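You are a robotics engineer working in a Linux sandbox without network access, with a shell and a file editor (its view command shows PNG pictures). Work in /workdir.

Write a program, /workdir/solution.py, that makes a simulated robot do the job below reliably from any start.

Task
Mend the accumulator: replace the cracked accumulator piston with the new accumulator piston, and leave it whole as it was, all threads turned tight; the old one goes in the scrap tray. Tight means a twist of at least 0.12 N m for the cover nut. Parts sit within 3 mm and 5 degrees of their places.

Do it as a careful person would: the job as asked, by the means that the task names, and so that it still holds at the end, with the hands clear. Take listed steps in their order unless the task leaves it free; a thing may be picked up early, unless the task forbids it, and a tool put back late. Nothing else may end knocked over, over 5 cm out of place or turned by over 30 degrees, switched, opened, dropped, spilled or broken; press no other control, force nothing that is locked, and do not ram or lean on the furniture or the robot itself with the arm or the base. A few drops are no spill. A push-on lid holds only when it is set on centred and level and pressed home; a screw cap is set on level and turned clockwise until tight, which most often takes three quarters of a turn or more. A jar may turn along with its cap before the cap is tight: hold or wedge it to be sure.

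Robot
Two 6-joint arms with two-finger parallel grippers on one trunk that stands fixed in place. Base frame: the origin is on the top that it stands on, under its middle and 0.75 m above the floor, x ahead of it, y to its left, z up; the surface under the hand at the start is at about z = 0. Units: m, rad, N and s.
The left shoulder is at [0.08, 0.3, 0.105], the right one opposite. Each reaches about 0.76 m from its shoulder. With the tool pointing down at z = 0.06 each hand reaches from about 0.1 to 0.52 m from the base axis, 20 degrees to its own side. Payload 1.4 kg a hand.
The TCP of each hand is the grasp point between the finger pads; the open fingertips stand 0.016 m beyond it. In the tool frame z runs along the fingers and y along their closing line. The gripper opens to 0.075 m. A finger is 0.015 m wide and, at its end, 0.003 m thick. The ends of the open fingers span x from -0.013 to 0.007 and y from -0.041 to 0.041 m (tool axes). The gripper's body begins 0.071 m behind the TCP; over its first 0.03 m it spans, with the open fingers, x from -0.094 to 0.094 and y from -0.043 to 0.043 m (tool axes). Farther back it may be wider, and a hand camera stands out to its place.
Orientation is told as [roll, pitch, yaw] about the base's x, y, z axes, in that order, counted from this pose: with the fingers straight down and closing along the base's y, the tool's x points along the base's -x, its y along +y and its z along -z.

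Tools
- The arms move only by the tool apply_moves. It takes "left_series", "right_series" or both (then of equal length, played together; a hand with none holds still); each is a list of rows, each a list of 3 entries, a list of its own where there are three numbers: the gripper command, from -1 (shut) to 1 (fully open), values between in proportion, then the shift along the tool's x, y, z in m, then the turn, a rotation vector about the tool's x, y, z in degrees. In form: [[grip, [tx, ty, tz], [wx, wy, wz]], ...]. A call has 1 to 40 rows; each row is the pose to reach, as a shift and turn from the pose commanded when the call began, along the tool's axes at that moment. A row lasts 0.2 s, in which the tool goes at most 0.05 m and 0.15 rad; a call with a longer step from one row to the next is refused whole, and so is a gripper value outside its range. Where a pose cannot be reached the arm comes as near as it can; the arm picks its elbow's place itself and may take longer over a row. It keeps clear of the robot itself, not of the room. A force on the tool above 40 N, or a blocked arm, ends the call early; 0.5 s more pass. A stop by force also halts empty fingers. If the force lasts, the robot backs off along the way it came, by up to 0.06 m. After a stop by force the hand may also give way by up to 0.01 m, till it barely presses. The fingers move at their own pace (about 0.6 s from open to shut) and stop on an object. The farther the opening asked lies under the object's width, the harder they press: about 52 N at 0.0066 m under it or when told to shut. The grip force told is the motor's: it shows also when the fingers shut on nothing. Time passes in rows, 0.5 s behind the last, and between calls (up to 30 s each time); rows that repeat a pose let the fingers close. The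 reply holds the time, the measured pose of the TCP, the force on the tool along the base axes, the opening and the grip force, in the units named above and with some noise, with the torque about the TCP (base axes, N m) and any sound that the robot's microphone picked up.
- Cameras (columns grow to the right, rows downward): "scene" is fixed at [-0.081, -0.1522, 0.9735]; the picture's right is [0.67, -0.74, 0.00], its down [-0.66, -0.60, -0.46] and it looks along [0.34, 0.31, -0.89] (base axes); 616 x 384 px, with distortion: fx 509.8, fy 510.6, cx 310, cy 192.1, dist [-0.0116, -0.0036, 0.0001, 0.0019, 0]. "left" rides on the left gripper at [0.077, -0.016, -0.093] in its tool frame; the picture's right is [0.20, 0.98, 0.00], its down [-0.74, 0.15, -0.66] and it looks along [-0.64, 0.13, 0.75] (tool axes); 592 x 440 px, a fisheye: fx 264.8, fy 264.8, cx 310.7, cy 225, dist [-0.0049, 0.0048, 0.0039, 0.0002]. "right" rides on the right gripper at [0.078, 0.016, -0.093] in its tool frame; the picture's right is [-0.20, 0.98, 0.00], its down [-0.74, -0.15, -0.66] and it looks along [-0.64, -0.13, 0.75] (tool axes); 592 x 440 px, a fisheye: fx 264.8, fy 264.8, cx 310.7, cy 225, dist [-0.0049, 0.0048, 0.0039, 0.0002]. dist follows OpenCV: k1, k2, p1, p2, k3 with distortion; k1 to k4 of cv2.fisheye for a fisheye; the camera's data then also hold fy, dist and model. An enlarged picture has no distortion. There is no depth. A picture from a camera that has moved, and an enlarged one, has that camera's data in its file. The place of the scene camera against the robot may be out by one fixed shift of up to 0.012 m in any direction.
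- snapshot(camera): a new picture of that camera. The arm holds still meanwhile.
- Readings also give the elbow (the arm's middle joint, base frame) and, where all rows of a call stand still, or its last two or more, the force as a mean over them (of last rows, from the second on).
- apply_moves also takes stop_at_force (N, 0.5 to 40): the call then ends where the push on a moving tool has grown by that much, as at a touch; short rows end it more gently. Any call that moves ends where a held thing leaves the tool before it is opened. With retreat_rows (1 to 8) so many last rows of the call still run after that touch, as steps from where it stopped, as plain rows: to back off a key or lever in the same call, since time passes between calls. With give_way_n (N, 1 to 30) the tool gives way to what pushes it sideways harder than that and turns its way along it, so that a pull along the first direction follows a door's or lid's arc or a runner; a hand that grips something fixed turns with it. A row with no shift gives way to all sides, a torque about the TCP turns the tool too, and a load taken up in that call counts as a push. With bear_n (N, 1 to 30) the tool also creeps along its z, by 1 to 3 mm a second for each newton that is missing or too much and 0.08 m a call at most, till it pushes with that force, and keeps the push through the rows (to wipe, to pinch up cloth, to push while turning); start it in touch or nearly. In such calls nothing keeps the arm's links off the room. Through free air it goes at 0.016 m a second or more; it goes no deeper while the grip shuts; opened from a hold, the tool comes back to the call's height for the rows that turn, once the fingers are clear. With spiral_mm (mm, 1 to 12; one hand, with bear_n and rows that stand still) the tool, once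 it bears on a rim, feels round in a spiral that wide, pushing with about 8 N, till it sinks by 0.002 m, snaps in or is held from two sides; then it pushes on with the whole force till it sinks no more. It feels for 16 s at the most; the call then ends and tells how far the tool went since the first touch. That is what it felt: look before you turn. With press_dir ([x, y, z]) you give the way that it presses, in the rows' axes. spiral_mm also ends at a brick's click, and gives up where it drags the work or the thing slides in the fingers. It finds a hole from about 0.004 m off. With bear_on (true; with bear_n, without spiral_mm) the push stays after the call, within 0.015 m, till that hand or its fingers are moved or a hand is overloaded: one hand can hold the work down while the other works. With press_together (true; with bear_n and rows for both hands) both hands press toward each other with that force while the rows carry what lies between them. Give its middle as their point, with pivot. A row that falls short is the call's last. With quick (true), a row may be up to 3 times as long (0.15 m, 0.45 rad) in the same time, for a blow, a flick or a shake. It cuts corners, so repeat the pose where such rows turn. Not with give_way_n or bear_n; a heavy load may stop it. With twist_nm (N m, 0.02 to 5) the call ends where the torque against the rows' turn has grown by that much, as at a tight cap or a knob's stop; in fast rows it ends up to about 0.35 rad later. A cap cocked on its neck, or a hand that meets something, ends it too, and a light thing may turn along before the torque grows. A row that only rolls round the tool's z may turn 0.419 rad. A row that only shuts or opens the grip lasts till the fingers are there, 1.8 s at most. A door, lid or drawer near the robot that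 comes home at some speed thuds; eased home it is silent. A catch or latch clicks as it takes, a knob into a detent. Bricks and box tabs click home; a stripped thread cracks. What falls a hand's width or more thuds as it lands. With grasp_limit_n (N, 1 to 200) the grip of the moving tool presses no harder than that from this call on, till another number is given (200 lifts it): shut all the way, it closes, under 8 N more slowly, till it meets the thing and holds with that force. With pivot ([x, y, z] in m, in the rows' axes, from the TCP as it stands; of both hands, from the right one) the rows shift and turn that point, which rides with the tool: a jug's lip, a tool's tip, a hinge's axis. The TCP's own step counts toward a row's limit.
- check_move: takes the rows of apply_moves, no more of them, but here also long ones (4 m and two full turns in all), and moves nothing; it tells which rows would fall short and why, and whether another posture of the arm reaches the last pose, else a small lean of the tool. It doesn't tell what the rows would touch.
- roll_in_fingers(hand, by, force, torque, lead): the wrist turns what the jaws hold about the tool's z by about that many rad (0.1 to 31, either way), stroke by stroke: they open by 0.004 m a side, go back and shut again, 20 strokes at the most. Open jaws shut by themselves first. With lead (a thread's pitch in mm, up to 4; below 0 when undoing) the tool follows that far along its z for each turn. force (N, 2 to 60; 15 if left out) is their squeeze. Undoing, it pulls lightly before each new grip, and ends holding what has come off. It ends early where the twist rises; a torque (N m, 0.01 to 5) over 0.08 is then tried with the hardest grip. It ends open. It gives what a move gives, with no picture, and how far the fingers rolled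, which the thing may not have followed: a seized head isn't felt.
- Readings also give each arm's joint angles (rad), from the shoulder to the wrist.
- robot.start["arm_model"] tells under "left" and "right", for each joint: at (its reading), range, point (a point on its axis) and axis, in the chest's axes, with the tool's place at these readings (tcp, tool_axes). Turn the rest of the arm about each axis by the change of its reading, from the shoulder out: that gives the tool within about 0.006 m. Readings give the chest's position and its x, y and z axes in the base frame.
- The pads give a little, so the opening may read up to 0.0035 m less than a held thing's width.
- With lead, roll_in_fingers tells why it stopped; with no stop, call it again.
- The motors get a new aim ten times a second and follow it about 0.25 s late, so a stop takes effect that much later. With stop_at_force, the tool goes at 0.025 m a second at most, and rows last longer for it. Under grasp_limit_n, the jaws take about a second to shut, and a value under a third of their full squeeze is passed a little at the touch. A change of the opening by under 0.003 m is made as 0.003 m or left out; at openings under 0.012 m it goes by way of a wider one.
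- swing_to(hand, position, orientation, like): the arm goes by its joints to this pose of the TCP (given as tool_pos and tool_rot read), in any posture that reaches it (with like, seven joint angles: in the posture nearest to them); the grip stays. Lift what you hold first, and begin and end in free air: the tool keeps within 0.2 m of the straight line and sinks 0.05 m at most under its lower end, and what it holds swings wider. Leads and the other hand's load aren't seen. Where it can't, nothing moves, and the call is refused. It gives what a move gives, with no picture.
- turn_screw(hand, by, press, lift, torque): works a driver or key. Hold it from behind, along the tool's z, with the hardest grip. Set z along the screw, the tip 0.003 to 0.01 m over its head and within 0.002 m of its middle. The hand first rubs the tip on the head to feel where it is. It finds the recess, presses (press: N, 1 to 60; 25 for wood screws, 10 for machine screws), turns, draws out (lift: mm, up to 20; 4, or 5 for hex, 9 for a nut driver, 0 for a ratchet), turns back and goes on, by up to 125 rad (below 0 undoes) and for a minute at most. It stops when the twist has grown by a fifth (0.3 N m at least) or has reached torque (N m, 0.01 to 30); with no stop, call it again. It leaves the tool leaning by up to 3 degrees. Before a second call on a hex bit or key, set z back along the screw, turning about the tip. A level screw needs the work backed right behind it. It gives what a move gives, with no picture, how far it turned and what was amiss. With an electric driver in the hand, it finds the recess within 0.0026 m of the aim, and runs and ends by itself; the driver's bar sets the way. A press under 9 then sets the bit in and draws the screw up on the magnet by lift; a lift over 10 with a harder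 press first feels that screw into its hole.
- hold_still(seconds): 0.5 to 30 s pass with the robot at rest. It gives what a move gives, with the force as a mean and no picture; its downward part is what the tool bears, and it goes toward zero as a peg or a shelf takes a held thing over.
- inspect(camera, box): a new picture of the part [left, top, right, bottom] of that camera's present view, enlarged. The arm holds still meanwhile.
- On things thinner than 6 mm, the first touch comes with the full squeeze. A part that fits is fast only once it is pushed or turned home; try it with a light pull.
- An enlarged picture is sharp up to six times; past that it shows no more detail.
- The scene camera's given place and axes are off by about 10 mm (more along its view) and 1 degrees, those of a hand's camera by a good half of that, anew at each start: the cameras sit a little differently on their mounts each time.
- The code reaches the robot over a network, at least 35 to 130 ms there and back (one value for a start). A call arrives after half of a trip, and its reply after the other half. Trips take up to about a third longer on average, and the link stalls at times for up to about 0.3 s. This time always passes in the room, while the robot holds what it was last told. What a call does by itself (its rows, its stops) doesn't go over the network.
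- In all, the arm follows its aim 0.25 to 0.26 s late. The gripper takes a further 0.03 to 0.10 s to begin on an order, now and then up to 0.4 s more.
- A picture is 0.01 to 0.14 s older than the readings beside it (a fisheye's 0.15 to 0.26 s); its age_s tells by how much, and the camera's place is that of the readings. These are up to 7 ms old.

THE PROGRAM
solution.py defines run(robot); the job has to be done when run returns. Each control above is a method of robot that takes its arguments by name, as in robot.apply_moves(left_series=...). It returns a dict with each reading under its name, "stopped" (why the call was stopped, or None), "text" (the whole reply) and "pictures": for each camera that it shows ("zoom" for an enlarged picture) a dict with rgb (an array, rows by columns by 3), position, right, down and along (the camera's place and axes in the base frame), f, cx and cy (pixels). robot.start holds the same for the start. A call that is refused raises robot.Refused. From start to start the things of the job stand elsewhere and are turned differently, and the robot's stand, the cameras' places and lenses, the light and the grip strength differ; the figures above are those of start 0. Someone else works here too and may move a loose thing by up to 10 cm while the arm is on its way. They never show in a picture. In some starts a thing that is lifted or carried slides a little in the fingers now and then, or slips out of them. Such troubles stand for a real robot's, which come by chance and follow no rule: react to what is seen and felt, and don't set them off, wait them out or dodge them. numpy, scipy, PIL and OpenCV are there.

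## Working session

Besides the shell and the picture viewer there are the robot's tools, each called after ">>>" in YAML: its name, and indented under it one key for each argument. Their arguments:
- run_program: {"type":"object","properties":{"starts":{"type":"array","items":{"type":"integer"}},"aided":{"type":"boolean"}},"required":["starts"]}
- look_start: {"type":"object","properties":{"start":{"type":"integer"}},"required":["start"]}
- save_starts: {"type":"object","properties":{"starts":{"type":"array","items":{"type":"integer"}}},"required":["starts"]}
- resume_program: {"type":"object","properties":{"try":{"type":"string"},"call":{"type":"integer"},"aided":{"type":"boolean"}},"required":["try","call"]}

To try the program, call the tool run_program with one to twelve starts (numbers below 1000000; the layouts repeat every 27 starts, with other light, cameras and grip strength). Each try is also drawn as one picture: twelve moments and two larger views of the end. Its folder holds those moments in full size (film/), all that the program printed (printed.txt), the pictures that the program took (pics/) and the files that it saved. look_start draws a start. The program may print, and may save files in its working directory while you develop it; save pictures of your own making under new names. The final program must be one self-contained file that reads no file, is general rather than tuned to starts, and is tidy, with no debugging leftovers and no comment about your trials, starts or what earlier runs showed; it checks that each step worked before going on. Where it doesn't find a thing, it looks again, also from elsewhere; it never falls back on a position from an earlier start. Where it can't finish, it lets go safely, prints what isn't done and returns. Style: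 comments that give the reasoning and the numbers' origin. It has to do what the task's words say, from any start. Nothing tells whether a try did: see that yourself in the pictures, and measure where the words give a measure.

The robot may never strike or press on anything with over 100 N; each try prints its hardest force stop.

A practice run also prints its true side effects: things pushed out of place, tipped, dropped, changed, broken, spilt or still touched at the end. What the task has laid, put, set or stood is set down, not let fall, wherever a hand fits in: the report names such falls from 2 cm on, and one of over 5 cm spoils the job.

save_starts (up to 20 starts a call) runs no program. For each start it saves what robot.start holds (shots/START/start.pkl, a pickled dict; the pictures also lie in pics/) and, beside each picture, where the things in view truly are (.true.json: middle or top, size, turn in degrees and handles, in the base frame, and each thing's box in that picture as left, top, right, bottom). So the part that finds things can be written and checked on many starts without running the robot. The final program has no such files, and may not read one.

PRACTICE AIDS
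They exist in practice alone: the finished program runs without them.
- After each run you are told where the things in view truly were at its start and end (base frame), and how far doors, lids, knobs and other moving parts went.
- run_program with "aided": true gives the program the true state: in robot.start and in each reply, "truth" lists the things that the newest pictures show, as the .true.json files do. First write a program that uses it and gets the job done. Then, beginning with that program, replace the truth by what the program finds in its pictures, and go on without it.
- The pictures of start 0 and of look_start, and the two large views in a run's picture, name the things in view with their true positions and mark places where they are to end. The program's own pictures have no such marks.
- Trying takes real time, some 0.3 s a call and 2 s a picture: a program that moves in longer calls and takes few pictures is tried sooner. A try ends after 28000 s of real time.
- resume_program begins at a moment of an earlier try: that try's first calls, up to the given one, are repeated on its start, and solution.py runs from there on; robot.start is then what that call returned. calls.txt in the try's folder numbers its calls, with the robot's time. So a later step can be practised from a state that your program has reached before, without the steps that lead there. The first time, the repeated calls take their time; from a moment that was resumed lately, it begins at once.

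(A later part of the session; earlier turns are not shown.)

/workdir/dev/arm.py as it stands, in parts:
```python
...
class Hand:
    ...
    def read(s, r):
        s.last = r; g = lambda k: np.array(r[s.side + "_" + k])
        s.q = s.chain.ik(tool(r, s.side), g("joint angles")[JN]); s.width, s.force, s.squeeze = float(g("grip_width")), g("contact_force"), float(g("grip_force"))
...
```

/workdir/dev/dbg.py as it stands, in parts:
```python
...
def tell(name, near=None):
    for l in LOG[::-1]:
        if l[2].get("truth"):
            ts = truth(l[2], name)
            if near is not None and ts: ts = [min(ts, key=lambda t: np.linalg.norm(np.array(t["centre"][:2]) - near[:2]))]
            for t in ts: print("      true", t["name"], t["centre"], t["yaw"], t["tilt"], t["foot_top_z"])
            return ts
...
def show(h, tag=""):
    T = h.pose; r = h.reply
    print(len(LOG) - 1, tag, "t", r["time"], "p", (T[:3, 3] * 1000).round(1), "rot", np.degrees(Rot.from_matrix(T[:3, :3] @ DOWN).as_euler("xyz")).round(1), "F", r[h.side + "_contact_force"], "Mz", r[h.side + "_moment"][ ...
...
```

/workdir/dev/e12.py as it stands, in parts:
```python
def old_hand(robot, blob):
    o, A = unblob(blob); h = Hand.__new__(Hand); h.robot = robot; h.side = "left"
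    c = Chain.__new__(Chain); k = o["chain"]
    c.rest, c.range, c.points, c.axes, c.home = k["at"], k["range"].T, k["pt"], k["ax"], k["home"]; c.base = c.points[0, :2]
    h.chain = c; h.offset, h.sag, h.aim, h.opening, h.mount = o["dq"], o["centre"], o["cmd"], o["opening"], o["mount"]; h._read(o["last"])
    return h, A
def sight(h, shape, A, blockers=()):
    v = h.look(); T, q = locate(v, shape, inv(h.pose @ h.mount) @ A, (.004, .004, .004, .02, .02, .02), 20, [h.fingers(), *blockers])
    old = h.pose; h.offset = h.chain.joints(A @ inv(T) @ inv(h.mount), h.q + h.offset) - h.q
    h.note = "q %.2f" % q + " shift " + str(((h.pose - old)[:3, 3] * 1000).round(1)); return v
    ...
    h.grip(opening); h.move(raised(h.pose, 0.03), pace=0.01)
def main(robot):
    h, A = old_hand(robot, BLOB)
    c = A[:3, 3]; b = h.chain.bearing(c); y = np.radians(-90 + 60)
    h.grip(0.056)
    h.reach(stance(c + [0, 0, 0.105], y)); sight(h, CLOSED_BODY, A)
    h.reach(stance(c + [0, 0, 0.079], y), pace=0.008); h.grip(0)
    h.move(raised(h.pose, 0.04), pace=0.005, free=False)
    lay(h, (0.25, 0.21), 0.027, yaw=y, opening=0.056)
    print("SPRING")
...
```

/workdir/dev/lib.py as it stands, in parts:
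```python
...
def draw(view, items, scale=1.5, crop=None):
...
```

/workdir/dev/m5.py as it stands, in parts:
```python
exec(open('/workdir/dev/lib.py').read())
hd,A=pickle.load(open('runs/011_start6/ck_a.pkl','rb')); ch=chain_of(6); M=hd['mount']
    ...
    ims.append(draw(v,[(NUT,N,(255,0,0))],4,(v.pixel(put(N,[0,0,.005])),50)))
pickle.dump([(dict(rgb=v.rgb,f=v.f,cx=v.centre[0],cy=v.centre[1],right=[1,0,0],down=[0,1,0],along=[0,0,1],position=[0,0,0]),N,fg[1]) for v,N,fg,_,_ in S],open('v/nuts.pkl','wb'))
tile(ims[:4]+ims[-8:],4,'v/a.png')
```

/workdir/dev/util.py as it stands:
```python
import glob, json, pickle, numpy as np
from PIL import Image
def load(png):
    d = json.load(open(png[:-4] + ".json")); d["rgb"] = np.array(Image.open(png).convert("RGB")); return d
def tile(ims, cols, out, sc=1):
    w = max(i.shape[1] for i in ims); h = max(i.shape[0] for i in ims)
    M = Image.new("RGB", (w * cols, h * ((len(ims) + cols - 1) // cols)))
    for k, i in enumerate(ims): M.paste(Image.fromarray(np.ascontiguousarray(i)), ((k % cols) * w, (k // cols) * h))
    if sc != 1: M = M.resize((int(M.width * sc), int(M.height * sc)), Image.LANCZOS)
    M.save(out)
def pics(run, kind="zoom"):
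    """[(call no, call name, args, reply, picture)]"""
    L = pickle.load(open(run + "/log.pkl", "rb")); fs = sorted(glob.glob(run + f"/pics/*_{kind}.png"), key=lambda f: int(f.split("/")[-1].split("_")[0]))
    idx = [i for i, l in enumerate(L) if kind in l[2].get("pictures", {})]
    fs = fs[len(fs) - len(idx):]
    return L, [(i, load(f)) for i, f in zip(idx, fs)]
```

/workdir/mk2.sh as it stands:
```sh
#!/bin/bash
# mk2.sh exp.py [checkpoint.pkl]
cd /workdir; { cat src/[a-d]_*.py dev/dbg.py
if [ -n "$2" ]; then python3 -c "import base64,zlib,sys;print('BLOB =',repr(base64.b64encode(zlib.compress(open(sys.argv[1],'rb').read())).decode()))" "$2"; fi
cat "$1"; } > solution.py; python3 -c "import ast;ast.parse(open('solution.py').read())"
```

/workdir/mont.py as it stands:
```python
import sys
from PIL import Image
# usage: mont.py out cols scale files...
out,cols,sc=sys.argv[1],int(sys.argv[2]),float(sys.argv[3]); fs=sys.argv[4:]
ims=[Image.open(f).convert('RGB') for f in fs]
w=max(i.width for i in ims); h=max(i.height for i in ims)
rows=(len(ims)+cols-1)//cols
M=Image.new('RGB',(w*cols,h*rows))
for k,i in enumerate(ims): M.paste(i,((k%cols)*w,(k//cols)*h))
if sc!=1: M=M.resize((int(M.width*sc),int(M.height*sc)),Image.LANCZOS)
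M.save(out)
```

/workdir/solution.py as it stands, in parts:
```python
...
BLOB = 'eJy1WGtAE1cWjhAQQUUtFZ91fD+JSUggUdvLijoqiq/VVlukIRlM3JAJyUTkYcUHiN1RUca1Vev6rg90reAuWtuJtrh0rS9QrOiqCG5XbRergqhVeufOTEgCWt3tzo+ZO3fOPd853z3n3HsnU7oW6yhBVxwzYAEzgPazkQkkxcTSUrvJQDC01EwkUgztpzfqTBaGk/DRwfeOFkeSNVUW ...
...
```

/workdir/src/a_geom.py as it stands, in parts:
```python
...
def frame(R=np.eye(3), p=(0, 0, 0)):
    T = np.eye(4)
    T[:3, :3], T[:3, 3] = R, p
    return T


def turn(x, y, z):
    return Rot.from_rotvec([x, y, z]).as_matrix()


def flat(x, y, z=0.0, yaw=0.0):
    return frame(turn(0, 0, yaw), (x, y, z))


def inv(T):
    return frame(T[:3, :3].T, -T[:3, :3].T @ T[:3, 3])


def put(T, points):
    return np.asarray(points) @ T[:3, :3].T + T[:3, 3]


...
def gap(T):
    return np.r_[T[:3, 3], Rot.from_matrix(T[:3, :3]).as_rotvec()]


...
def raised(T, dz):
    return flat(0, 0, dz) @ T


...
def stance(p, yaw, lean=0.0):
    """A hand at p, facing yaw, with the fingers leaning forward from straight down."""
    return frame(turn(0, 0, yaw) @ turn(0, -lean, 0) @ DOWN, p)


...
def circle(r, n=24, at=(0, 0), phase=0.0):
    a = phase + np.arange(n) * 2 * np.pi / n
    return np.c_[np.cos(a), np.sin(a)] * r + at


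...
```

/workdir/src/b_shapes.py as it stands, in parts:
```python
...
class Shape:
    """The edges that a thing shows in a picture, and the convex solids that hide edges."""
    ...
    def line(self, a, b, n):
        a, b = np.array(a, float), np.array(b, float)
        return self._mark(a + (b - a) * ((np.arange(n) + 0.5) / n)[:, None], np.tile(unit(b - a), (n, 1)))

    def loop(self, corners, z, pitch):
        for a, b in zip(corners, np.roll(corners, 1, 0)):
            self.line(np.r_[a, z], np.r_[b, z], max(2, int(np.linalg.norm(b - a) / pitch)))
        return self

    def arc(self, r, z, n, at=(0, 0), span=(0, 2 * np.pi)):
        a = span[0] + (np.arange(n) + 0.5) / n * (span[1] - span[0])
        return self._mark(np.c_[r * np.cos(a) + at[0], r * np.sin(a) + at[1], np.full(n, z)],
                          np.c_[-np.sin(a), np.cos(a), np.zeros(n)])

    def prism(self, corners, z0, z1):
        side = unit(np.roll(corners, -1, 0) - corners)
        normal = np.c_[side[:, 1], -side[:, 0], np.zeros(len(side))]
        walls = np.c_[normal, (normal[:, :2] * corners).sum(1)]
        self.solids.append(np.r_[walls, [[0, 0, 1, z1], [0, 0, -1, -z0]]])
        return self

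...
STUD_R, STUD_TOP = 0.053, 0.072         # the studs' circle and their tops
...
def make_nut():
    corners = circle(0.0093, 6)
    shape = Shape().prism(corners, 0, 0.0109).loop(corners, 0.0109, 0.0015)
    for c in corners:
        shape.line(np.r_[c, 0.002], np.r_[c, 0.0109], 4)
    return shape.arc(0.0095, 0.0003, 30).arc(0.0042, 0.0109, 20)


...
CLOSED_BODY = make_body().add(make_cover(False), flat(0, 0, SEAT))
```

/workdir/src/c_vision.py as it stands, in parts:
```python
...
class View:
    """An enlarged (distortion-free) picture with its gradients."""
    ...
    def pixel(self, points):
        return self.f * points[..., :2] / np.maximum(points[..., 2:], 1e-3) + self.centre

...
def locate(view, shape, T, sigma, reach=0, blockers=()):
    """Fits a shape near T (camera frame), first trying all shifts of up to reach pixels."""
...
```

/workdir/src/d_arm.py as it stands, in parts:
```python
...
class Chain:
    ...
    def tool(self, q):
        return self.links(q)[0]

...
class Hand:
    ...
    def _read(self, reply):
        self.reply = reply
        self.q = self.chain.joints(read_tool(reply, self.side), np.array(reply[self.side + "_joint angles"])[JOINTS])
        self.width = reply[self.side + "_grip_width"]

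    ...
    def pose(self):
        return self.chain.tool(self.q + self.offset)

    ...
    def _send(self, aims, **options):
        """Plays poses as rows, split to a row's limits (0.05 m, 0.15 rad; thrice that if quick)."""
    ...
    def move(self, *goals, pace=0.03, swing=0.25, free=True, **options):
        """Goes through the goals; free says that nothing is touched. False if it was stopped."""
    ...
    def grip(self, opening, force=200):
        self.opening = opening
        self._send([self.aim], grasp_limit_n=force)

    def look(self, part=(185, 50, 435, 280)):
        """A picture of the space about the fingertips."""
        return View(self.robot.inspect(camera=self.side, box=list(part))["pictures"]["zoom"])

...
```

View /workdir/start0/pics/000_scene.png

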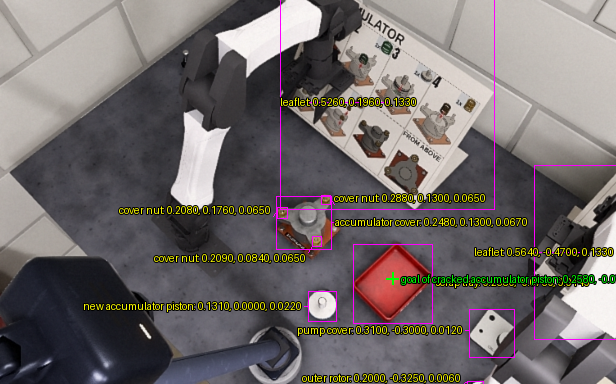

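```bash
cd /workdir && cat > dev/m6.py <<'EOF'
exec(open('/workdir/dev/lib.py').read())
D=pickle.load(open('v/nuts.pkl','rb')); print(len(D))
def mk(rh=0.0088,h=0.0109,rf=0.0095,hf=0.002,rb=0.0042):
    corners = circle(rh, 6)
    shape = Shape().prism(corners, 0, h).loop(corners, h, 0.0015)
    for c in corners:
        shape.line(np.r_[c, hf], np.r_[c, h], 4)
    return shape.arc(rf, 0.0003, 30).arc(rb, h, 20)
ims=[]
for p,N,F in D[:12]:
    v=View(p); N0=N@flat(0,0,0,-np.pi/6)
    a=draw(v,[],6,(v.pixel(put(N,[0,0,.005])),32)); b=draw(v,[(mk(),N0,(255,0,0))],6,(v.pixel(put(N,[0,0,.005])),32))
    ims+=[a,b]
tile(ims[:16],4,'v/a.png')
EOF
python3 dev/m6.py
```

```text
20
```

View /workdir/v/a.png

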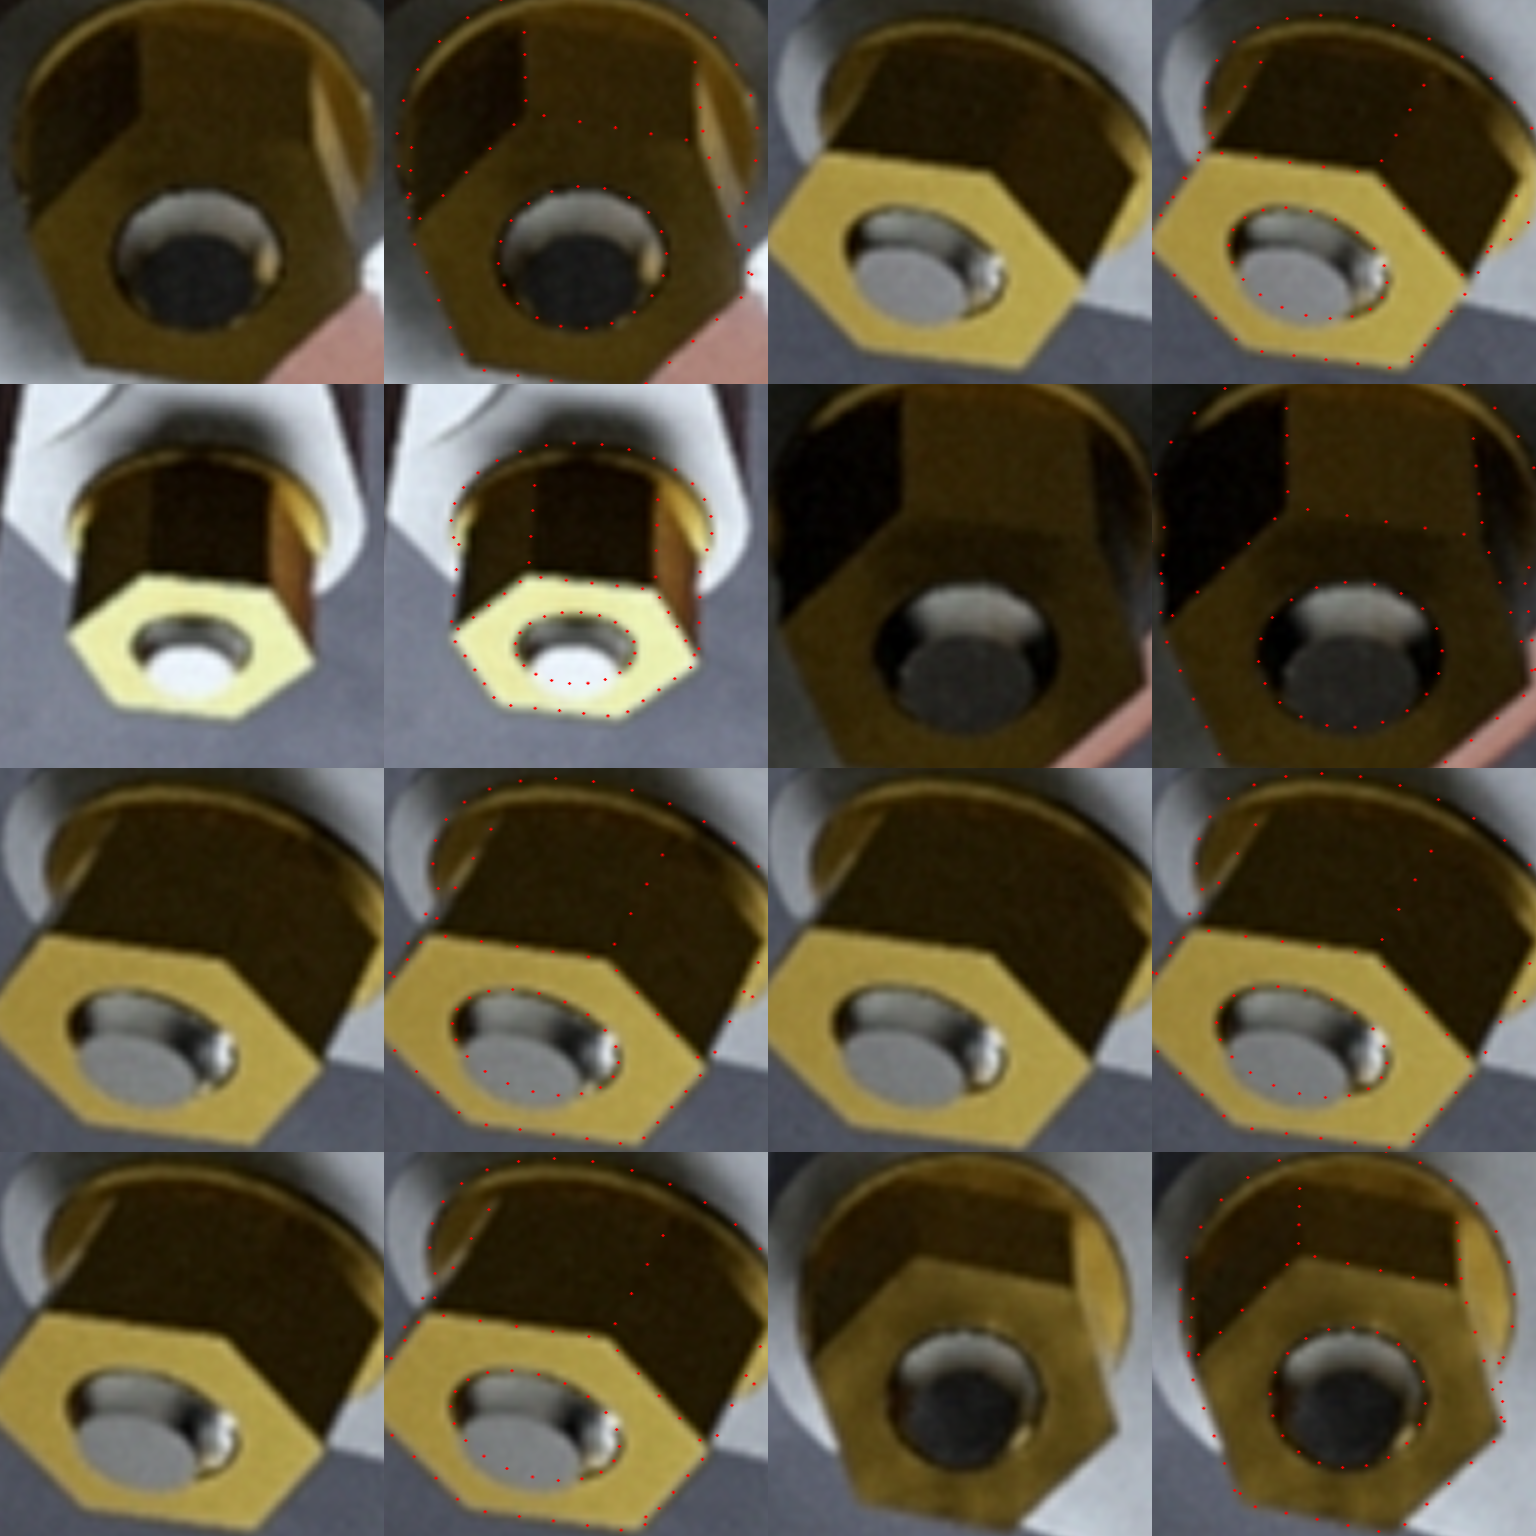

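```bash
cd /workdir && cat > dev/m6.py <<'EOF'
exec(open('/workdir/dev/lib.py').read())
D=pickle.load(open('v/nuts.pkl','rb')); print(len(D))
def mk(rh=0.0088,h=0.0109,rf=0.0095,zf=0.0003,rb=0.0042,hf=0.002):
    corners = circle(rh, 6)
    shape = Shape().prism(corners, 0, h).loop(corners, h, 0.0015)
    for c in corners:
        shape.line(np.r_[c, hf], np.r_[c, h], 4)
    return shape.arc(rf, zf, 30).arc(rb, h, 20)
V=[(View(p),N@flat(0,0,0,-np.pi/6),F) for p,N,F in D]
def ev(**kw):
    s=mk(**kw); qs=[];ds=[]
    for v,N,F in V:
        T,q=locate(v,s,N,(.004,.004,.004,.01,.01,.1),0,[]); qs.append(q); ds.append((np.linalg.norm(T[:3,3])-np.linalg.norm(N[:3,3]))*1e3)
    return np.mean(qs),np.median(ds),np.std(ds)
base=dict(rh=0.0088,h=0.0109,rf=0.0095,zf=0.0003,rb=0.0042)
for k,vals in dict(rh=(.0085,.00866,.0088,.009),h=(.0105,.0109,.0113),rf=(.0091,.0093,.0095,.0097),zf=(0,.0003,.001,.0015),rb=(.004,.0042,.0044)).items():
    for x in vals: print(k,x,'q %.3f depth %.2f sd %.2f'%ev(**{**base,k:x}))
EOF
python3 dev/m6.py
```

```text
20
rh 0.0085 q 0.825 depth -1.99 sd 0.72
rh 0.00866 q 0.832 depth -0.93 sd 0.76
rh 0.0088 q 0.834 depth -0.05 sd 0.78
rh 0.009 q 0.830 depth 1.08 sd 0.94
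h 0.0105 q 0.830 depth -1.03 sd 0.81
h 0.0109 q 0.834 depth -0.05 sd 0.78
h 0.0113 q 0.830 depth 0.75 sd 0.73
rf 0.0091 q 0.825 depth -0.98 sd 0.61
rf 0.0093 q 0.833 depth -0.69 sd 0.72
rf 0.0095 q 0.834 depth -0.05 sd 0.78
rf 0.0097 q 0.831 depth 0.70 sd 0.81
zf 0 q 0.833 depth 0.47 sd 0.74
zf 0.0003 q 0.834 depth -0.05 sd 0.78
zf 0.001 q 0.826 depth -1.40 sd 0.94
zf 0.0015 q 0.816 depth 0.64 sd 1.24
rb 0.004 q 0.827 depth -0.30 sd 0.82
rb 0.0042 q 0.834 depth -0.05 sd 0.78
rb 0.0044 q 0.833 depth 0.22 sd 0.79
```

```bash
cd /workdir && sed -i 's/corners = circle(0.0093, 6)/corners = circle(0.0088, 6)/' src/b_shapes.py && tail -30 runs/010_start6/printed.txt && tail -8 runs/010_start6/calls.txt && python3 - <<'EOF'
import pickle
L=pickle.load(open('/workdir/runs/010_start6/log.pkl','rb'))
for i,l in enumerate(L[:40]):
    if l[0]=='apply_moves': print(i,len(l[1]['left_series']),l[2]['left_moment'],l[2]['left_grip_width'],l[2]['left_joint angles'][6])
EOF
```

```text
74 rolled t 99.1 p [289.2  77.5  81.8] rot [-1.   0.2 27.2] F [ 3.4 -3.9  0. ] Mz -0.08 w 0.0174 53.2 
75 pulled t 100.0 p [288.   77.2  82.2] rot [-0.8  0.3 27.5] F [-0.9 -0.5 -6.1] Mz 0.0 w 0.0174 53.1 
77 back t 103.9 p [288.5  81.9  82.6] rot [   0.1   -0.1 -148.8] F [ 3.4 -4.1  1.8] Mz 0.03 w 0.0294 0.0 
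   nut [0.288, 0.08, 0.069] 171.0 0 [0.064, 0.075] q 0.78 shift [-0.7  0.6 -1.3]
81 shut t 107.1 p [287.9  81.7  80.2] rot [  -0.4   -0.3 -149.8] F [-4.   2.7  0.5] Mz 0.02 w 0.0176 53.1 
82 rolled t 110.0 p [288.9  77.7  81.9] rot [-0.4  0.1 26.6] F [ 3.4 -3.3  0. ] Mz -0.11 w 0.0176 53.2 
83 pulled t 111.0 p [287.8  77.3  82.3] rot [-0.1  0.3 27.1] F [-1.7  0.1 -7. ] Mz 0.01 w 0.0176 53.2 
85 back t 114.9 p [288.6  78.   84.7] rot [   0.3   -0.2 -149.2] F [ 3.3 -4.5  0.3] Mz 0.08 w 0.0296 0.0 
   nut [0.288, 0.08, 0.07] -11.0 0 [0.064, 0.075] q 0.80 shift [-0.3  0.2  0. ]
89 shut t 118.1 p [287.1  81.2  84.4] rot [  -0.2    0.5 -149.7] F [ 3.8 -3.3  1.2] Mz -0.04 w 0.0142 52.8 
90 rolled t 121.1 p [288.4  77.8  85.2] rot [-1.   0.2 26.7] F [ 2.3 -3.1  1.5] Mz -0.08 w 0.0142 52.6 
91 pulled t 122.0 p [287.2  77.7  85.8] rot [-0.8  0.6 27.1] F [-1.4 -0.9 -8.1] Mz -0.02 w 0.0142 52.7 
93 back t 125.9 p [288.2  79.8  83.6] rot [   0.2   -0.3 -149.1] F [ 3.9 -5.   0.7] Mz 0.06 w 0.0302 0.0 
   nut [0.288, 0.08, 0.07] 175.0 0 [0.065, 0.076] q 0.78 shift [ 0.7 -0.1  0.3]
97 shut t 129.1 p [287.6  81.7  81.9] rot [  -0.8    0.1 -149.6] F [-0.3  0.8  2. ] Mz -0.04 w 0.0174 53.2 
98 rolled t 132.1 p [288.7  77.9  83.5] rot [-0.8  0.4 26.7] F [ 3.2 -2.4  0. ] Mz -0.09 w 0.0174 52.2 
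99 pulled t 133.1 p [287.2  77.6  83.8] rot [-0.6  0.7 27. ] F [-3.   1.3 -7.9] Mz 0.08 w 0.0174 53.3 
101 back t 136.8 p [288.7  79.   85. ] rot [   0.8   -0.3 -149.1] F [ 3.3 -3.9  1.4] Mz 0.02 w 0.0294 0.1 
   nut [0.288, 0.08, 0.071] -8.0 0 [0.066, 0.077] q 0.79 shift [-0.2 -0.  -0.3]
104 shut t 139.0 p [287.   81.   83.8] rot [  -0.4    0.  -150.4] F [-2.8  4.7  0.1] Mz 0.03 w 0.0174 52.7 
105 rolled t 142.0 p [289.1  78.3  85. ] rot [-1.   0.2 26.7] F [ 2.5 -3.2 -1.3] Mz -0.08 w 0.0174 53.0 
106 pulled t 142.9 p [287.8  77.9  85.7] rot [-0.8  0.4 27.1] F [-1.1 -1.  -5.3] Mz 0.04 w 0.0174 52.9 
108 back t 146.8 p [288.7  79.5  87.1] rot [   0.8   -0.3 -149.1] F [ 2.4 -3.2  0.6] Mz 0.02 w 0.0294 0.1 
   nut [0.288, 0.08, 0.072] 172.0 0 [0.066, 0.077] q 0.78 shift [-0.2  0.1  0.1]
111 shut t 149.1 p [287.2  81.2  83.6] rot [  -0.6   -0.  -150.4] F [-2.3  2.7  0.2] Mz 0.02 w 0.0176 53.0 
112 rolled t 152.1 p [288.8  77.9  86.6] rot [-1.2  0.4 27.3] F [ 4.7 -3.4  0.5] Mz -0.04 w 0.0176 52.6 
113 pulled t 153.0 p [287.7  78.3  91.4] rot [-1.3  0.5 27.8] F [ 1.5 -0.2 -2.6] Mz 0.11 w 0.0176 52.7 
   nut [0.287, 0.081, 0.079] -10.0 1 [0.073, 0.085] q 0.81 shift [-0.4  2.8 -2.6]
OFF?
CHECKPOINT a 114
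107 143.9 s apply_moves
108 146.8 s apply_moves
109 146.9 s inspect
110 148.2 s apply_moves
111 149.1 s apply_moves
112 152.1 s apply_moves
113 153.0 s apply_moves
114 153.1 s inspect
1 4 [-0.05, -0.03, -0.05] 0.075 0.063
2 13 [-0.05, 0.01, 0.05] 0.075 0.003
3 1 [-0.07, -0.01, 0.07] 0.075 0.003
5 1 [-0.04, 0.0, 0.06] 0.04 0.003
7 1 [-0.04, -0.01, 0.07] 0.0141 0.002
9 1 [-0.02, 0.0, 0.02] 0.0301 0.002
11 25 [0.06, -0.02, 0.08] 0.0301 -1.773
12 2 [-0.05, 0.03, 0.01] 0.0301 -1.773
13 2 [0.06, -0.01, -0.03] 0.0301 -1.773
14 2 [-0.07, 0.02, 0.11] 0.0301 -1.775
15 2 [0.02, -0.01, -0.04] 0.0301 -1.772
17 2 [0.06, 0.01, 0.06] 0.0301 -1.778
18 2 [-0.03, 0.08, -0.07] 0.0301 -1.777
19 2 [0.0, -0.08, -0.03] 0.0301 -1.778
20 2 [-0.01, 0.08, -0.02] 0.0301 -1.777
22 2 [-0.07, -0.04, -0.06] 0.0301 -1.775
23 2 [0.01, 0.07, 0.08] 0.0301 -1.778
24 1 [0.05, -0.2, 0.08] 0.0162 -1.782
25 12 [-0.14, -0.22, -0.08] 0.0162 1.049
26 1 [-0.04, 0.02, -0.08] 0.0301 1.072
27 12 [0.15, 0.06, 0.42] 0.0306 -1.735
29 3 [0.11, 0.03, 0.31] 0.0304 -1.787
30 2 [0.16, 0.05, 0.33] 0.0302 -1.792
31 1 [-0.15, 0.01, 0.08] 0.0 -1.813
32 12 [-0.13, 0.01, -0.09] 0.0 1.03
33 1 [-0.1, 0.02, 0.03] 0.0294 1.063
34 12 [-0.04, 0.02, 0.08] 0.0301 -1.803
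36 2 [0.0, 0.07, -0.06] 0.0301 -1.808
37 2 [0.09, -0.01, -0.06] 0.0301 -1.806
38 1 [-0.01, -0.08, -0.09] 0.0174 -1.805
39 12 [-0.38, -0.22, -0.1] 0.0174 1.016
```

```bash
cd /workdir && python3 - <<'EOF'
s=open('dev/e12.py').read()
open('dev/proto.py','w').write(s[:s.index('def main')])
EOF
cat dev/proto.py > dev/e13.py; cat >> dev/e13.py <<'EOF'
def main(robot):
    h, A = old_hand(robot, BLOB)
    p = (A @ flat(STUD_R, 0, 0))[:3, 3]; y1 = np.radians(30); y0 = y1 - np.pi
    show(h, "start"); sight(h, CLOSED_BODY, A); tell("nut", p)
    h.move(stance(np.r_[p[:2], 0.0835], y1), pace=0.003, free=False); show(h, "down")
    for i in range(18):
        z = h.pose[2, 3] - (0.001 if i == 0 else 0)
        done = h.move(stance(np.r_[p[:2], z - 0.0006], y0), swing=0.13, free=False, twist_nm=0.25); show(h, "turned %s" % h.reply["stopped"])
        if not done:
            print(h.reply["text"][:600])
            for k in range(4):
                h._send([h.aim @ frame(turn(0, 0, 0.03))] * 3); show(h, "more"); print("   q7", h.q[5], "lag", gap(inv(h.chain.tool(h.q)) @ h.aim)[5])
            h.grip(0.032); sight(h, CLOSED_BODY, A); tell("nut", p); return
        h.grip(0.032); T = h.pose; h.move(raised(T, 0.014), stance(np.r_[p[:2], z + 0.014], y1))
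        sight(h, CLOSED_BODY, A); t = tell("nut", p)[0]; z = t["foot_top_z"][0] + 0.0205
        h.move(stance(np.r_[p[:2], z], y1), pace=0.008); h.grip(0); show(h, "shut")
EOF
./mk2.sh dev/e13.py runs/010_start6/ck_a.pkl
```

```text
(no output)
```

>>> resume_program:
  try: "010_start6"
  call: 114
  aided: true

```text
start 6: the program ran to its end; ended at 324 s after 81 calls; force stops 0; side effects: none; picture: runs/017_start6/film.png
truly, at the start (base frame, m): new accumulator piston middle [0.348, -0.027, 0.022], turned -148.0 degrees; accumulator cover middle [0.248, 0.08, 0.067], turned -90.0 degrees; cover nut middle [0.288, 0.08, 0.065], turned -90.0 degrees; cover nut middle [0.208, 0.126, 0.065], turned -90.0 degrees; cover nut middle [0.209, 0.034, 0.065], turned -90.0 degrees; scrap tray top [0.217, -0.083, 0.004], turned -157.0 degrees; pump cover middle [0.31, -0.35, 0.012], turned -90.0 degrees; leaflet middle [0.542, 0.11, 0.133], turned -95.0 degrees; outer rotor middle [0.2, -0.375, 0.006], turned -90.0 degrees; leaflet middle [0.564, -0.52, 0.133], turned -90.0 degrees; pump dowel middle [0.355, -0.555, 0.017], turned -90.0 degrees; pump body middle [0.235, -0.52, 0.018], turned -90.0 degrees; scrap tray middle [0.217, -0.083, 0.014], turned -157.0 degrees; pump dowel middle [0.355, -0.595, 0.017], turned -90.0 degrees; inner rotor middle [0.365, 0.6, 0.028], turned -92.0 degrees; pump screw middle [0.355, -0.635, 0.014], turned -90.0 degrees
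truly, at the end (base frame, m): new accumulator piston middle [0.348, -0.027, 0.022], turned -148.0 degrees; accumulator cover middle [0.248, 0.08, 0.067], turned -90.0 degrees; cover nut middle [0.288, 0.08, 0.064], turned -26.0 degrees; cover nut middle [0.209, 0.126, 0.065], turned -90.0 degrees; cover nut middle [0.209, 0.034, 0.065], turned -90.0 degrees; scrap tray top [0.217, -0.083, 0.004], turned -157.0 degrees; pump cover middle [0.31, -0.35, 0.012], turned -90.0 degrees; scrap tray middle [0.217, -0.083, 0.014], turned -157.0 degrees; outer rotor middle [0.2, -0.375, 0.006], turned -90.0 degrees; leaflet middle [0.542, 0.11, 0.133], turned -95.0 degrees; leaflet middle [0.564, -0.52, 0.133], turned -90.0 degrees; pump dowel middle [0.355, -0.555, 0.017], turned -90.0 degrees; pump body middle [0.235, -0.52, 0.018], turned -90.0 degrees; pump dowel middle [0.355, -0.595, 0.017], turned -90.0 degrees; pump screw middle [0.355, -0.635, 0.014], turned -90.0 degrees; pump screw middle [0.355, -0.675, 0.014], turned -90.0 degrees
.7 p [287.7  80.8  82.3] rot [ 0.1  0.  30.4] F [-0.3, -1.1, 4.0] Mz -0.04 w 0.0141 53.3
57 turned None t 282.0 p [288.6  80.8  81.6] rot [  -0.2    0.1 -148.5] F [1.7, -1.9, 0.9] Mz 0.08 w 0.0141 52.8
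      true cover nut [0.288, 0.08, 0.066] 3.0 0 [0.06, 0.071]
62 shut t 289.3 p [287.6  81.3  79.4] rot [ 0.1 -0.  30.6] F [-2.7, 0.9, 1.5] Mz -0.09 w 0.0142 52.2
63 turned None t 295.3 p [288.2  81.3  78.8] rot [   0.3    0.2 -149.1] F [2.8, -3.9, 1.7] Mz 0.1 w 0.0142 52.8
      true cover nut [0.288, 0.08, 0.065] -178.0 0 [0.06, 0.071]
68 shut t 302.4 p [287.5  80.6  79.8] rot [ 0.4  0.1 30.1] F [-0.2, -0.3, 4.7] Mz -0.08 w 0.0141 53.6
69 turned None t 308.3 p [290.   81.5  78.8] rot [   0.1    0.4 -148.6] F [2.4, -3.2, 1.0] Mz 0.1 w 0.0141 53.2
      true cover nut [0.288, 0.08, 0.065] 3.0 0 [0.059, 0.07]
74 shut t 315.5 p [288.7  81.2  79.5] rot [ 0.3 -0.2 30.6] F [0.3, -0.6, 4.4] Mz -0.03 w 0.0141 53.1
   !! 75 stopped in row 6 (left hand): the torque grew by the amount asked; the commanded pose is now the measured one
75 turned stopped in row 6 (left hand): the torque grew by the amount asked; the commanded pose is now the measured one t 318.1 p [288.1  80.6  80.2] rot [0.4 0.3 3.6] F [1.9, -1.4, 1.2] Mz -0.18 w 0.0141 52.9
time: 318.1
left_tool_pos: [0.2881, 0.0835, 0.0794]
left_tool_rot: [-0.005, 0.065, 0.054]
left_contact_force: [1.9, -1.4, 1.2]
left_moment: [-0.13, 0.1, -0.18]
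left_grip_width: 0.0141
left_grip_force: 52.9
left_joint angles: [0.646, 0.339, 0.0, 1.623, 1.227, 1.524, 0.698]
left_elbow: [0.1461, 0.2351, 0.354]
right_tool_pos: [0.3977, -0.2946, 0.1222]
right_tool_rot: [0.01, 0.021, -0.002]
right_contact_force: [1.0, 0.6, 0.4]
right_moment: [0.0, 0.01, 0.0]
right_grip_width: 0.075
right_grip_force: 0.2
right_joint angles: [0.01, 0.452, 0.0, 1.283, 1.428, 1.56, 0.012]
right_elbow: [0.1951, -0.299, 0
76 more t 319.3 p [288.   80.4  80.3] rot [0.4 0.2 3.5] F [0.8, -0.9, 0.4] Mz 0.03 w 0.0141 53.6
   q7 0.6973745900207765 lag 0.02800003098097153
77 more t 320.4 p [287.2  80.2  80.2] rot [0.4 0.3 3.3] F [-0.6, 0.9, -1.2] Mz 0.17 w 0.0141 52.7
   q7 0.6962128302751552 lag 0.05501024112319856
78 more t 321.6 p [287.1  80.3  80.2] rot [0.4 0.3 3. ] F [-2.3, 2.1, -1.0] Mz 0.35 w 0.0141 52.9
   q7 0.6914124824638564 lag 0.08002064617541195
79 more t 322.8 p [287.   80.2  80.3] rot [0.2 0.3 1.9] F [-1.5, 1.1, -1.6] Mz 0.44 w 0.0141 52.8
   q7 0.6726514829254968 lag 0.09006378293929422
      true cover nut [0.288, 0.08, 0.064] -26.0 0 [0.059, 0.07]
```

```bash
cd /workdir && tail -9 runs/017_start6/calls.txt; python3 - <<'EOF'
import pickle
L=pickle.load(open('/workdir/runs/017_start6/log.pkl','rb'))
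print([t for t in L[-1][2]['truth'] if 'nut' in t['name']][0])
EOF
cat dev/proto.py > dev/e14.py; cat >> dev/e14.py <<'EOF'
def main(robot):
    h, A = old_hand(robot, BLOB); h._read(robot.start); h.aim = h.chain.tool(h.q); h.opening = 0
    q0 = h.q[5]
    def go(d, n):
        out = []
        for k in range(n):
            h._send([h.aim @ frame(turn(0, 0, d))] * 3)
            out.append("%.1f:%.2f" % (np.degrees(q0 - h.q[5]), h.reply["left_moment"][2]))
        print(" ".join(out))
    go(-0.012, 16); h.look(); tell("nut", np.array([.288, .08]))
    go(0.015, 30); h.look(); tell("nut", np.array([.288, .08]))
    go(0.03, 10); h.look(); tell("nut", np.array([.288, .08])); show(h)
EOF
./mk2.sh dev/e14.py runs/010_start6/ck_a.pkl
```

```text
187 314.5 s apply_moves
188 315.5 s apply_moves
189 318.1 s apply_moves
190 319.3 s apply_moves
191 320.4 s apply_moves
192 321.6 s apply_moves
193 322.8 s apply_moves
194 323.7 s apply_moves
195 323.7 s inspect
{'name': 'cover nut', 'centre': [0.288, 0.08, 0.064], 'size': [0.019, 0.019, 0.011], 'yaw': -26.0, 'tilt': 0, 'foot_top_z': [0.059, 0.07]}
```

>>> resume_program:
  try: "017_start6"
  call: 189
  aided: true

```text
start 6: the program ran to its end; ended at 383 s after 59 calls; force stops 0; side effects: cover nut is still touched; picture: runs/018_start6/film.png
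truly, at the start (base frame, m): new accumulator piston middle [0.348, -0.027, 0.022], turned -148.0 degrees; accumulator cover middle [0.248, 0.08, 0.067], turned -90.0 degrees; cover nut middle [0.288, 0.08, 0.065], turned -90.0 degrees; cover nut middle [0.208, 0.126, 0.065], turned -90.0 degrees; cover nut middle [0.209, 0.034, 0.065], turned -90.0 degrees; scrap tray top [0.217, -0.083, 0.004], turned -157.0 degrees; pump cover middle [0.31, -0.35, 0.012], turned -90.0 degrees; leaflet middle [0.542, 0.11, 0.133], turned -95.0 degrees; outer rotor middle [0.2, -0.375, 0.006], turned -90.0 degrees; leaflet middle [0.564, -0.52, 0.133], turned -90.0 degrees; pump dowel middle [0.355, -0.555, 0.017], turned -90.0 degrees; pump body middle [0.235, -0.52, 0.018], turned -90.0 degrees; scrap tray middle [0.217, -0.083, 0.014], turned -157.0 degrees; pump dowel middle [0.355, -0.595, 0.017], turned -90.0 degrees; inner rotor middle [0.365, 0.6, 0.028], turned -92.0 degrees; pump screw middle [0.355, -0.635, 0.014], turned -90.0 degrees
truly, at the end (base frame, m): new accumulator piston middle [0.348, -0.027, 0.022], turned -148.0 degrees; accumulator cover middle [0.248, 0.08, 0.067], turned -90.0 degrees; cover nut middle [0.288, 0.08, 0.064], turned -45.0 degrees; cover nut middle [0.209, 0.126, 0.065], turned -90.0 degrees; cover nut middle [0.209, 0.034, 0.065], turned -90.0 degrees; scrap tray top [0.217, -0.083, 0.004], turned -157.0 degrees; pump cover middle [0.31, -0.35, 0.012], turned -90.0 degrees; scrap tray middle [0.217, -0.083, 0.014], turned -157.0 degrees; outer rotor middle [0.2, -0.375, 0.006], turned -90.0 degrees; leaflet middle [0.542, 0.11, 0.133], turned -95.0 degrees; leaflet middle [0.564, -0.52, 0.133], turned -90.0 degrees; pump dowel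 middle [0.355, -0.555, 0.017], turned -90.0 degrees; pump body middle [0.235, -0.52, 0.018], turned -90.0 degrees; pump dowel middle [0.355, -0.595, 0.017], turned -90.0 degrees; pump screw middle [0.355, -0.635, 0.014], turned -90.0 degrees; pump screw middle [0.355, -0.675, 0.014], turned -90.0 degrees
-0.3:-0.21 -0.8:-0.19 -1.2:-0.26 -1.6:-0.28 -2.1:-0.34 -3.0:-0.35 -3.6:-0.31 -4.1:-0.32 -5.2:-0.23 -5.7:-0.24 -6.3:-0.27 -6.8:-0.24 -7.7:-0.24 -8.7:-0.21 -9.1:-0.21 -9.6:-0.23
      true cover nut [0.288, 0.08, 0.065] -15.0 0 [0.059, 0.07]
-10.1:-0.09 -10.1:0.04 -10.0:0.09 -9.7:0.15 -9.4:0.20 -9.0:0.23 -8.1:0.27 -7.6:0.25 -6.9:0.29 -6.0:0.27 -5.6:0.27 -4.6:0.31 -4.0:0.28 -3.3:0.32 -2.6:0.32 -2.0:0.35 -1.1:0.33 -0.6:0.38 0.1:0.41 1.0:0.42 1.5:0.42 2.3:0.44 3.1:0.45 3.6:0.45 4.4:0.45 5.0:0.49 5.6:0.53 6.7:0.52 7.2:0.51 7.9:0.56
      true cover nut [0.288, 0.08, 0.064] -32.0 0 [0.059, 0.07]
9.3:0.61 10.4:0.59 12.1:0.63 13.1:0.68 14.6:0.68 16.0:0.72 17.5:0.73 18.7:0.79 20.3:0.80 21.5:0.82
      true cover nut [0.288, 0.08, 0.064] -45.0 0 [0.059, 0.07]
59  t 383.0 p [287.   79.7  78.9] rot [ -0.1   0.1 -19.2] F [-3.5, 2.4, -2.8] Mz 0.82 w 0.0142 52.6
```

```bash
cd /workdir && ls shots/3 shots/3/pics; python3 mont.py v/a.png 3 0.85 $(for i in 1 2 3 5 7 8 9 11 13 16 18 22; do ls shots/$i/pics/*scene.png; done); python3 - <<'EOF'
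import json,glob,numpy as np
for i in range(27):
    t=json.load(open(glob.glob(f'/workdir/shots/{i}/pics/*scene.true.json')[0]))
    t=t if isinstance(t,list) else t.get('things',t)
    g=lambda n:[x for x in t if n==x['name'] and 'centre' in x]
    c=g('accumulator cover')[0]; p=g('new accumulator piston'); tr=g('scrap tray'); lf=[x for x in g('leaflet') if abs(x['centre'][1])<.4]
    print(i,'acc',c['centre'][:2],c['yaw'],'new',p[0]['centre'][:2] if p else None,'tray',tr[0]['centre'][:2] if tr else None,tr[0]['yaw'] if tr else '','leaf',[(x['centre'][:2],x['yaw']) for x in lf])
EOF
```

```text
shots/3:
pics
start.pkl

shots/3/pics:
000_left.json
000_left.png
000_left.true.json
000_right.json
000_right.png
000_right.true.json
000_scene.json
000_scene.png
000_scene.true.json
0 acc [0.248, 0.13] -90.0 new [0.131, 0.0] tray [0.258, -0.073] -5.0 leaf [([0.526, 0.196], -92.0)]
1 acc [0.248, 0.13] -90.0 new [0.106, 0.099] tray [0.266, -0.053] 41.0 leaf [([0.552, 0.072], -93.0)]
2 acc [0.298, 0.03] -90.0 new [0.09, -0.07] tray [0.42, 0.066] -36.0 leaf [([0.614, 0.03], -90.0)]
3 acc [0.298, 0.08] -90.0 new [0.411, 0.205] tray [0.328, -0.021] 8.0 leaf [([0.59, 0.121], -87.0)]
4 acc [0.298, 0.08] -90.0 new [0.304, -0.057] tray [0.401, 0.101] 84.0 leaf [([0.594, 0.052], -91.0)]
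5 acc [0.198, 0.18] -90.0 new [0.213, 0.318] tray [0.27, 0.0] -90.0 leaf [([0.456, 0.179], -90.0)]
6 acc [0.248, 0.08] -90.0 new [0.348, -0.027] tray [0.217, -0.083] -157.0 leaf [([0.542, 0.11], -95.0)]
7 acc [0.298, 0.08] -90.0 new [0.211, 0.21] tray [0.37, -0.1] -90.0 leaf [([0.507, 0.211], -99.0)]
8 acc [0.198, 0.03] -90.0 new [0.087, 0.147] tray [0.103, -0.141] 11.0 leaf [([0.43, 0.149], -99.0)]
9 acc [0.197, -0.013] -135.0 new [0.149, -0.16] tray [0.322, -0.06] 164.0 leaf [([0.426, -0.238], -135.0)]
10 acc [0.298, -0.02] -90.0 new [0.195, 0.111] tray [0.412, 0.027] 164.0 leaf [([0.616, -0.044], -89.0)]
11 acc [0.248, 0.08] -90.0 new [0.108, 0.1] tray [0.179, -0.069] 64.0 leaf [([0.488, 0.11], -80.0)]
12 acc [0.298, 0.03] -90.0 new [0.262, -0.144] tray [0.414, 0.074] 72.0 leaf [([0.608, -0.012], -91.0)]
13 acc [0.298, 0.18] -90.0 new [0.281, 0.302] tray [0.37, 0.0] -90.0 leaf [([0.567, 0.271], -86.0)]
14 acc [0.298, 0.03] -90.0 new [0.125, -0.01] tray [0.332, -0.112] 47.0 leaf [([0.565, 0.019], -97.0)]
15 acc [0.248, 0.08] -90.0 new [0.302, 0.182] tray [0.325, -0.026] -175.0 leaf [([0.542, -0.015], -90.0)]
16 acc [0.248, 0.18] -90.0 new [0.194, 0.072] tray [0.366, 0.223] -70.0 leaf [([0.562, 0.242], -91.0)]
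17 acc [0.298, 0.18] -90.0 new [0.14, 0.104] tray [0.37, 0.0] -90.0 leaf [([0.601, 0.116], -88.0)]
18 acc [0.198, 0.18] -90.0 new [0.188, 0.009] tray [0.301, 0.101] -93.0 leaf [([0.518, 0.083], -91.0)]
19 acc [0.248, -0.02] -90.0 new [0.114, -0.047] tray [0.32, -0.2] -90.0 leaf [([0.524, 0.036], -85.0)]
20 acc [0.298, 0.18] -90.0 new [0.213, -0.033] tray [0.418, 0.163] -23.0 leaf [([0.614, 0.18], -90.0)]
21 acc [0.298, 0.03] -90.0 new [0.155, 0.006] tray [0.411, -0.011] 131.0 leaf [([0.613, 0.002], -91.0)]
22 acc [0.298, 0.08] -90.0 new [0.225, 0.185] tray [0.392, 0.0] 96.0 leaf [([0.578, 0.019], -94.0)]
23 acc [0.298, 0.08] -90.0 new [0.242, 0.173] tray [0.219, -0.146] 20.0 leaf [([0.528, 0.08], -82.0)]
24 acc [0.298, 0.03] -90.0 new [0.126, -0.091] tray [0.415, 0.035] 7.0 leaf [([0.609, 0.058], -93.0)]
25 acc [0.198, 0.08] -90.0 new [0.222, 0.253] tray [0.161, -0.116] 130.0 leaf [([0.49, 0.185], -93.0)]
26 acc [0.248, 0.08] -90.0 new [0.367, 0.151] tray [0.32, -0.1] -90.0 leaf [([0.555, 0.137], -92.0)]
```

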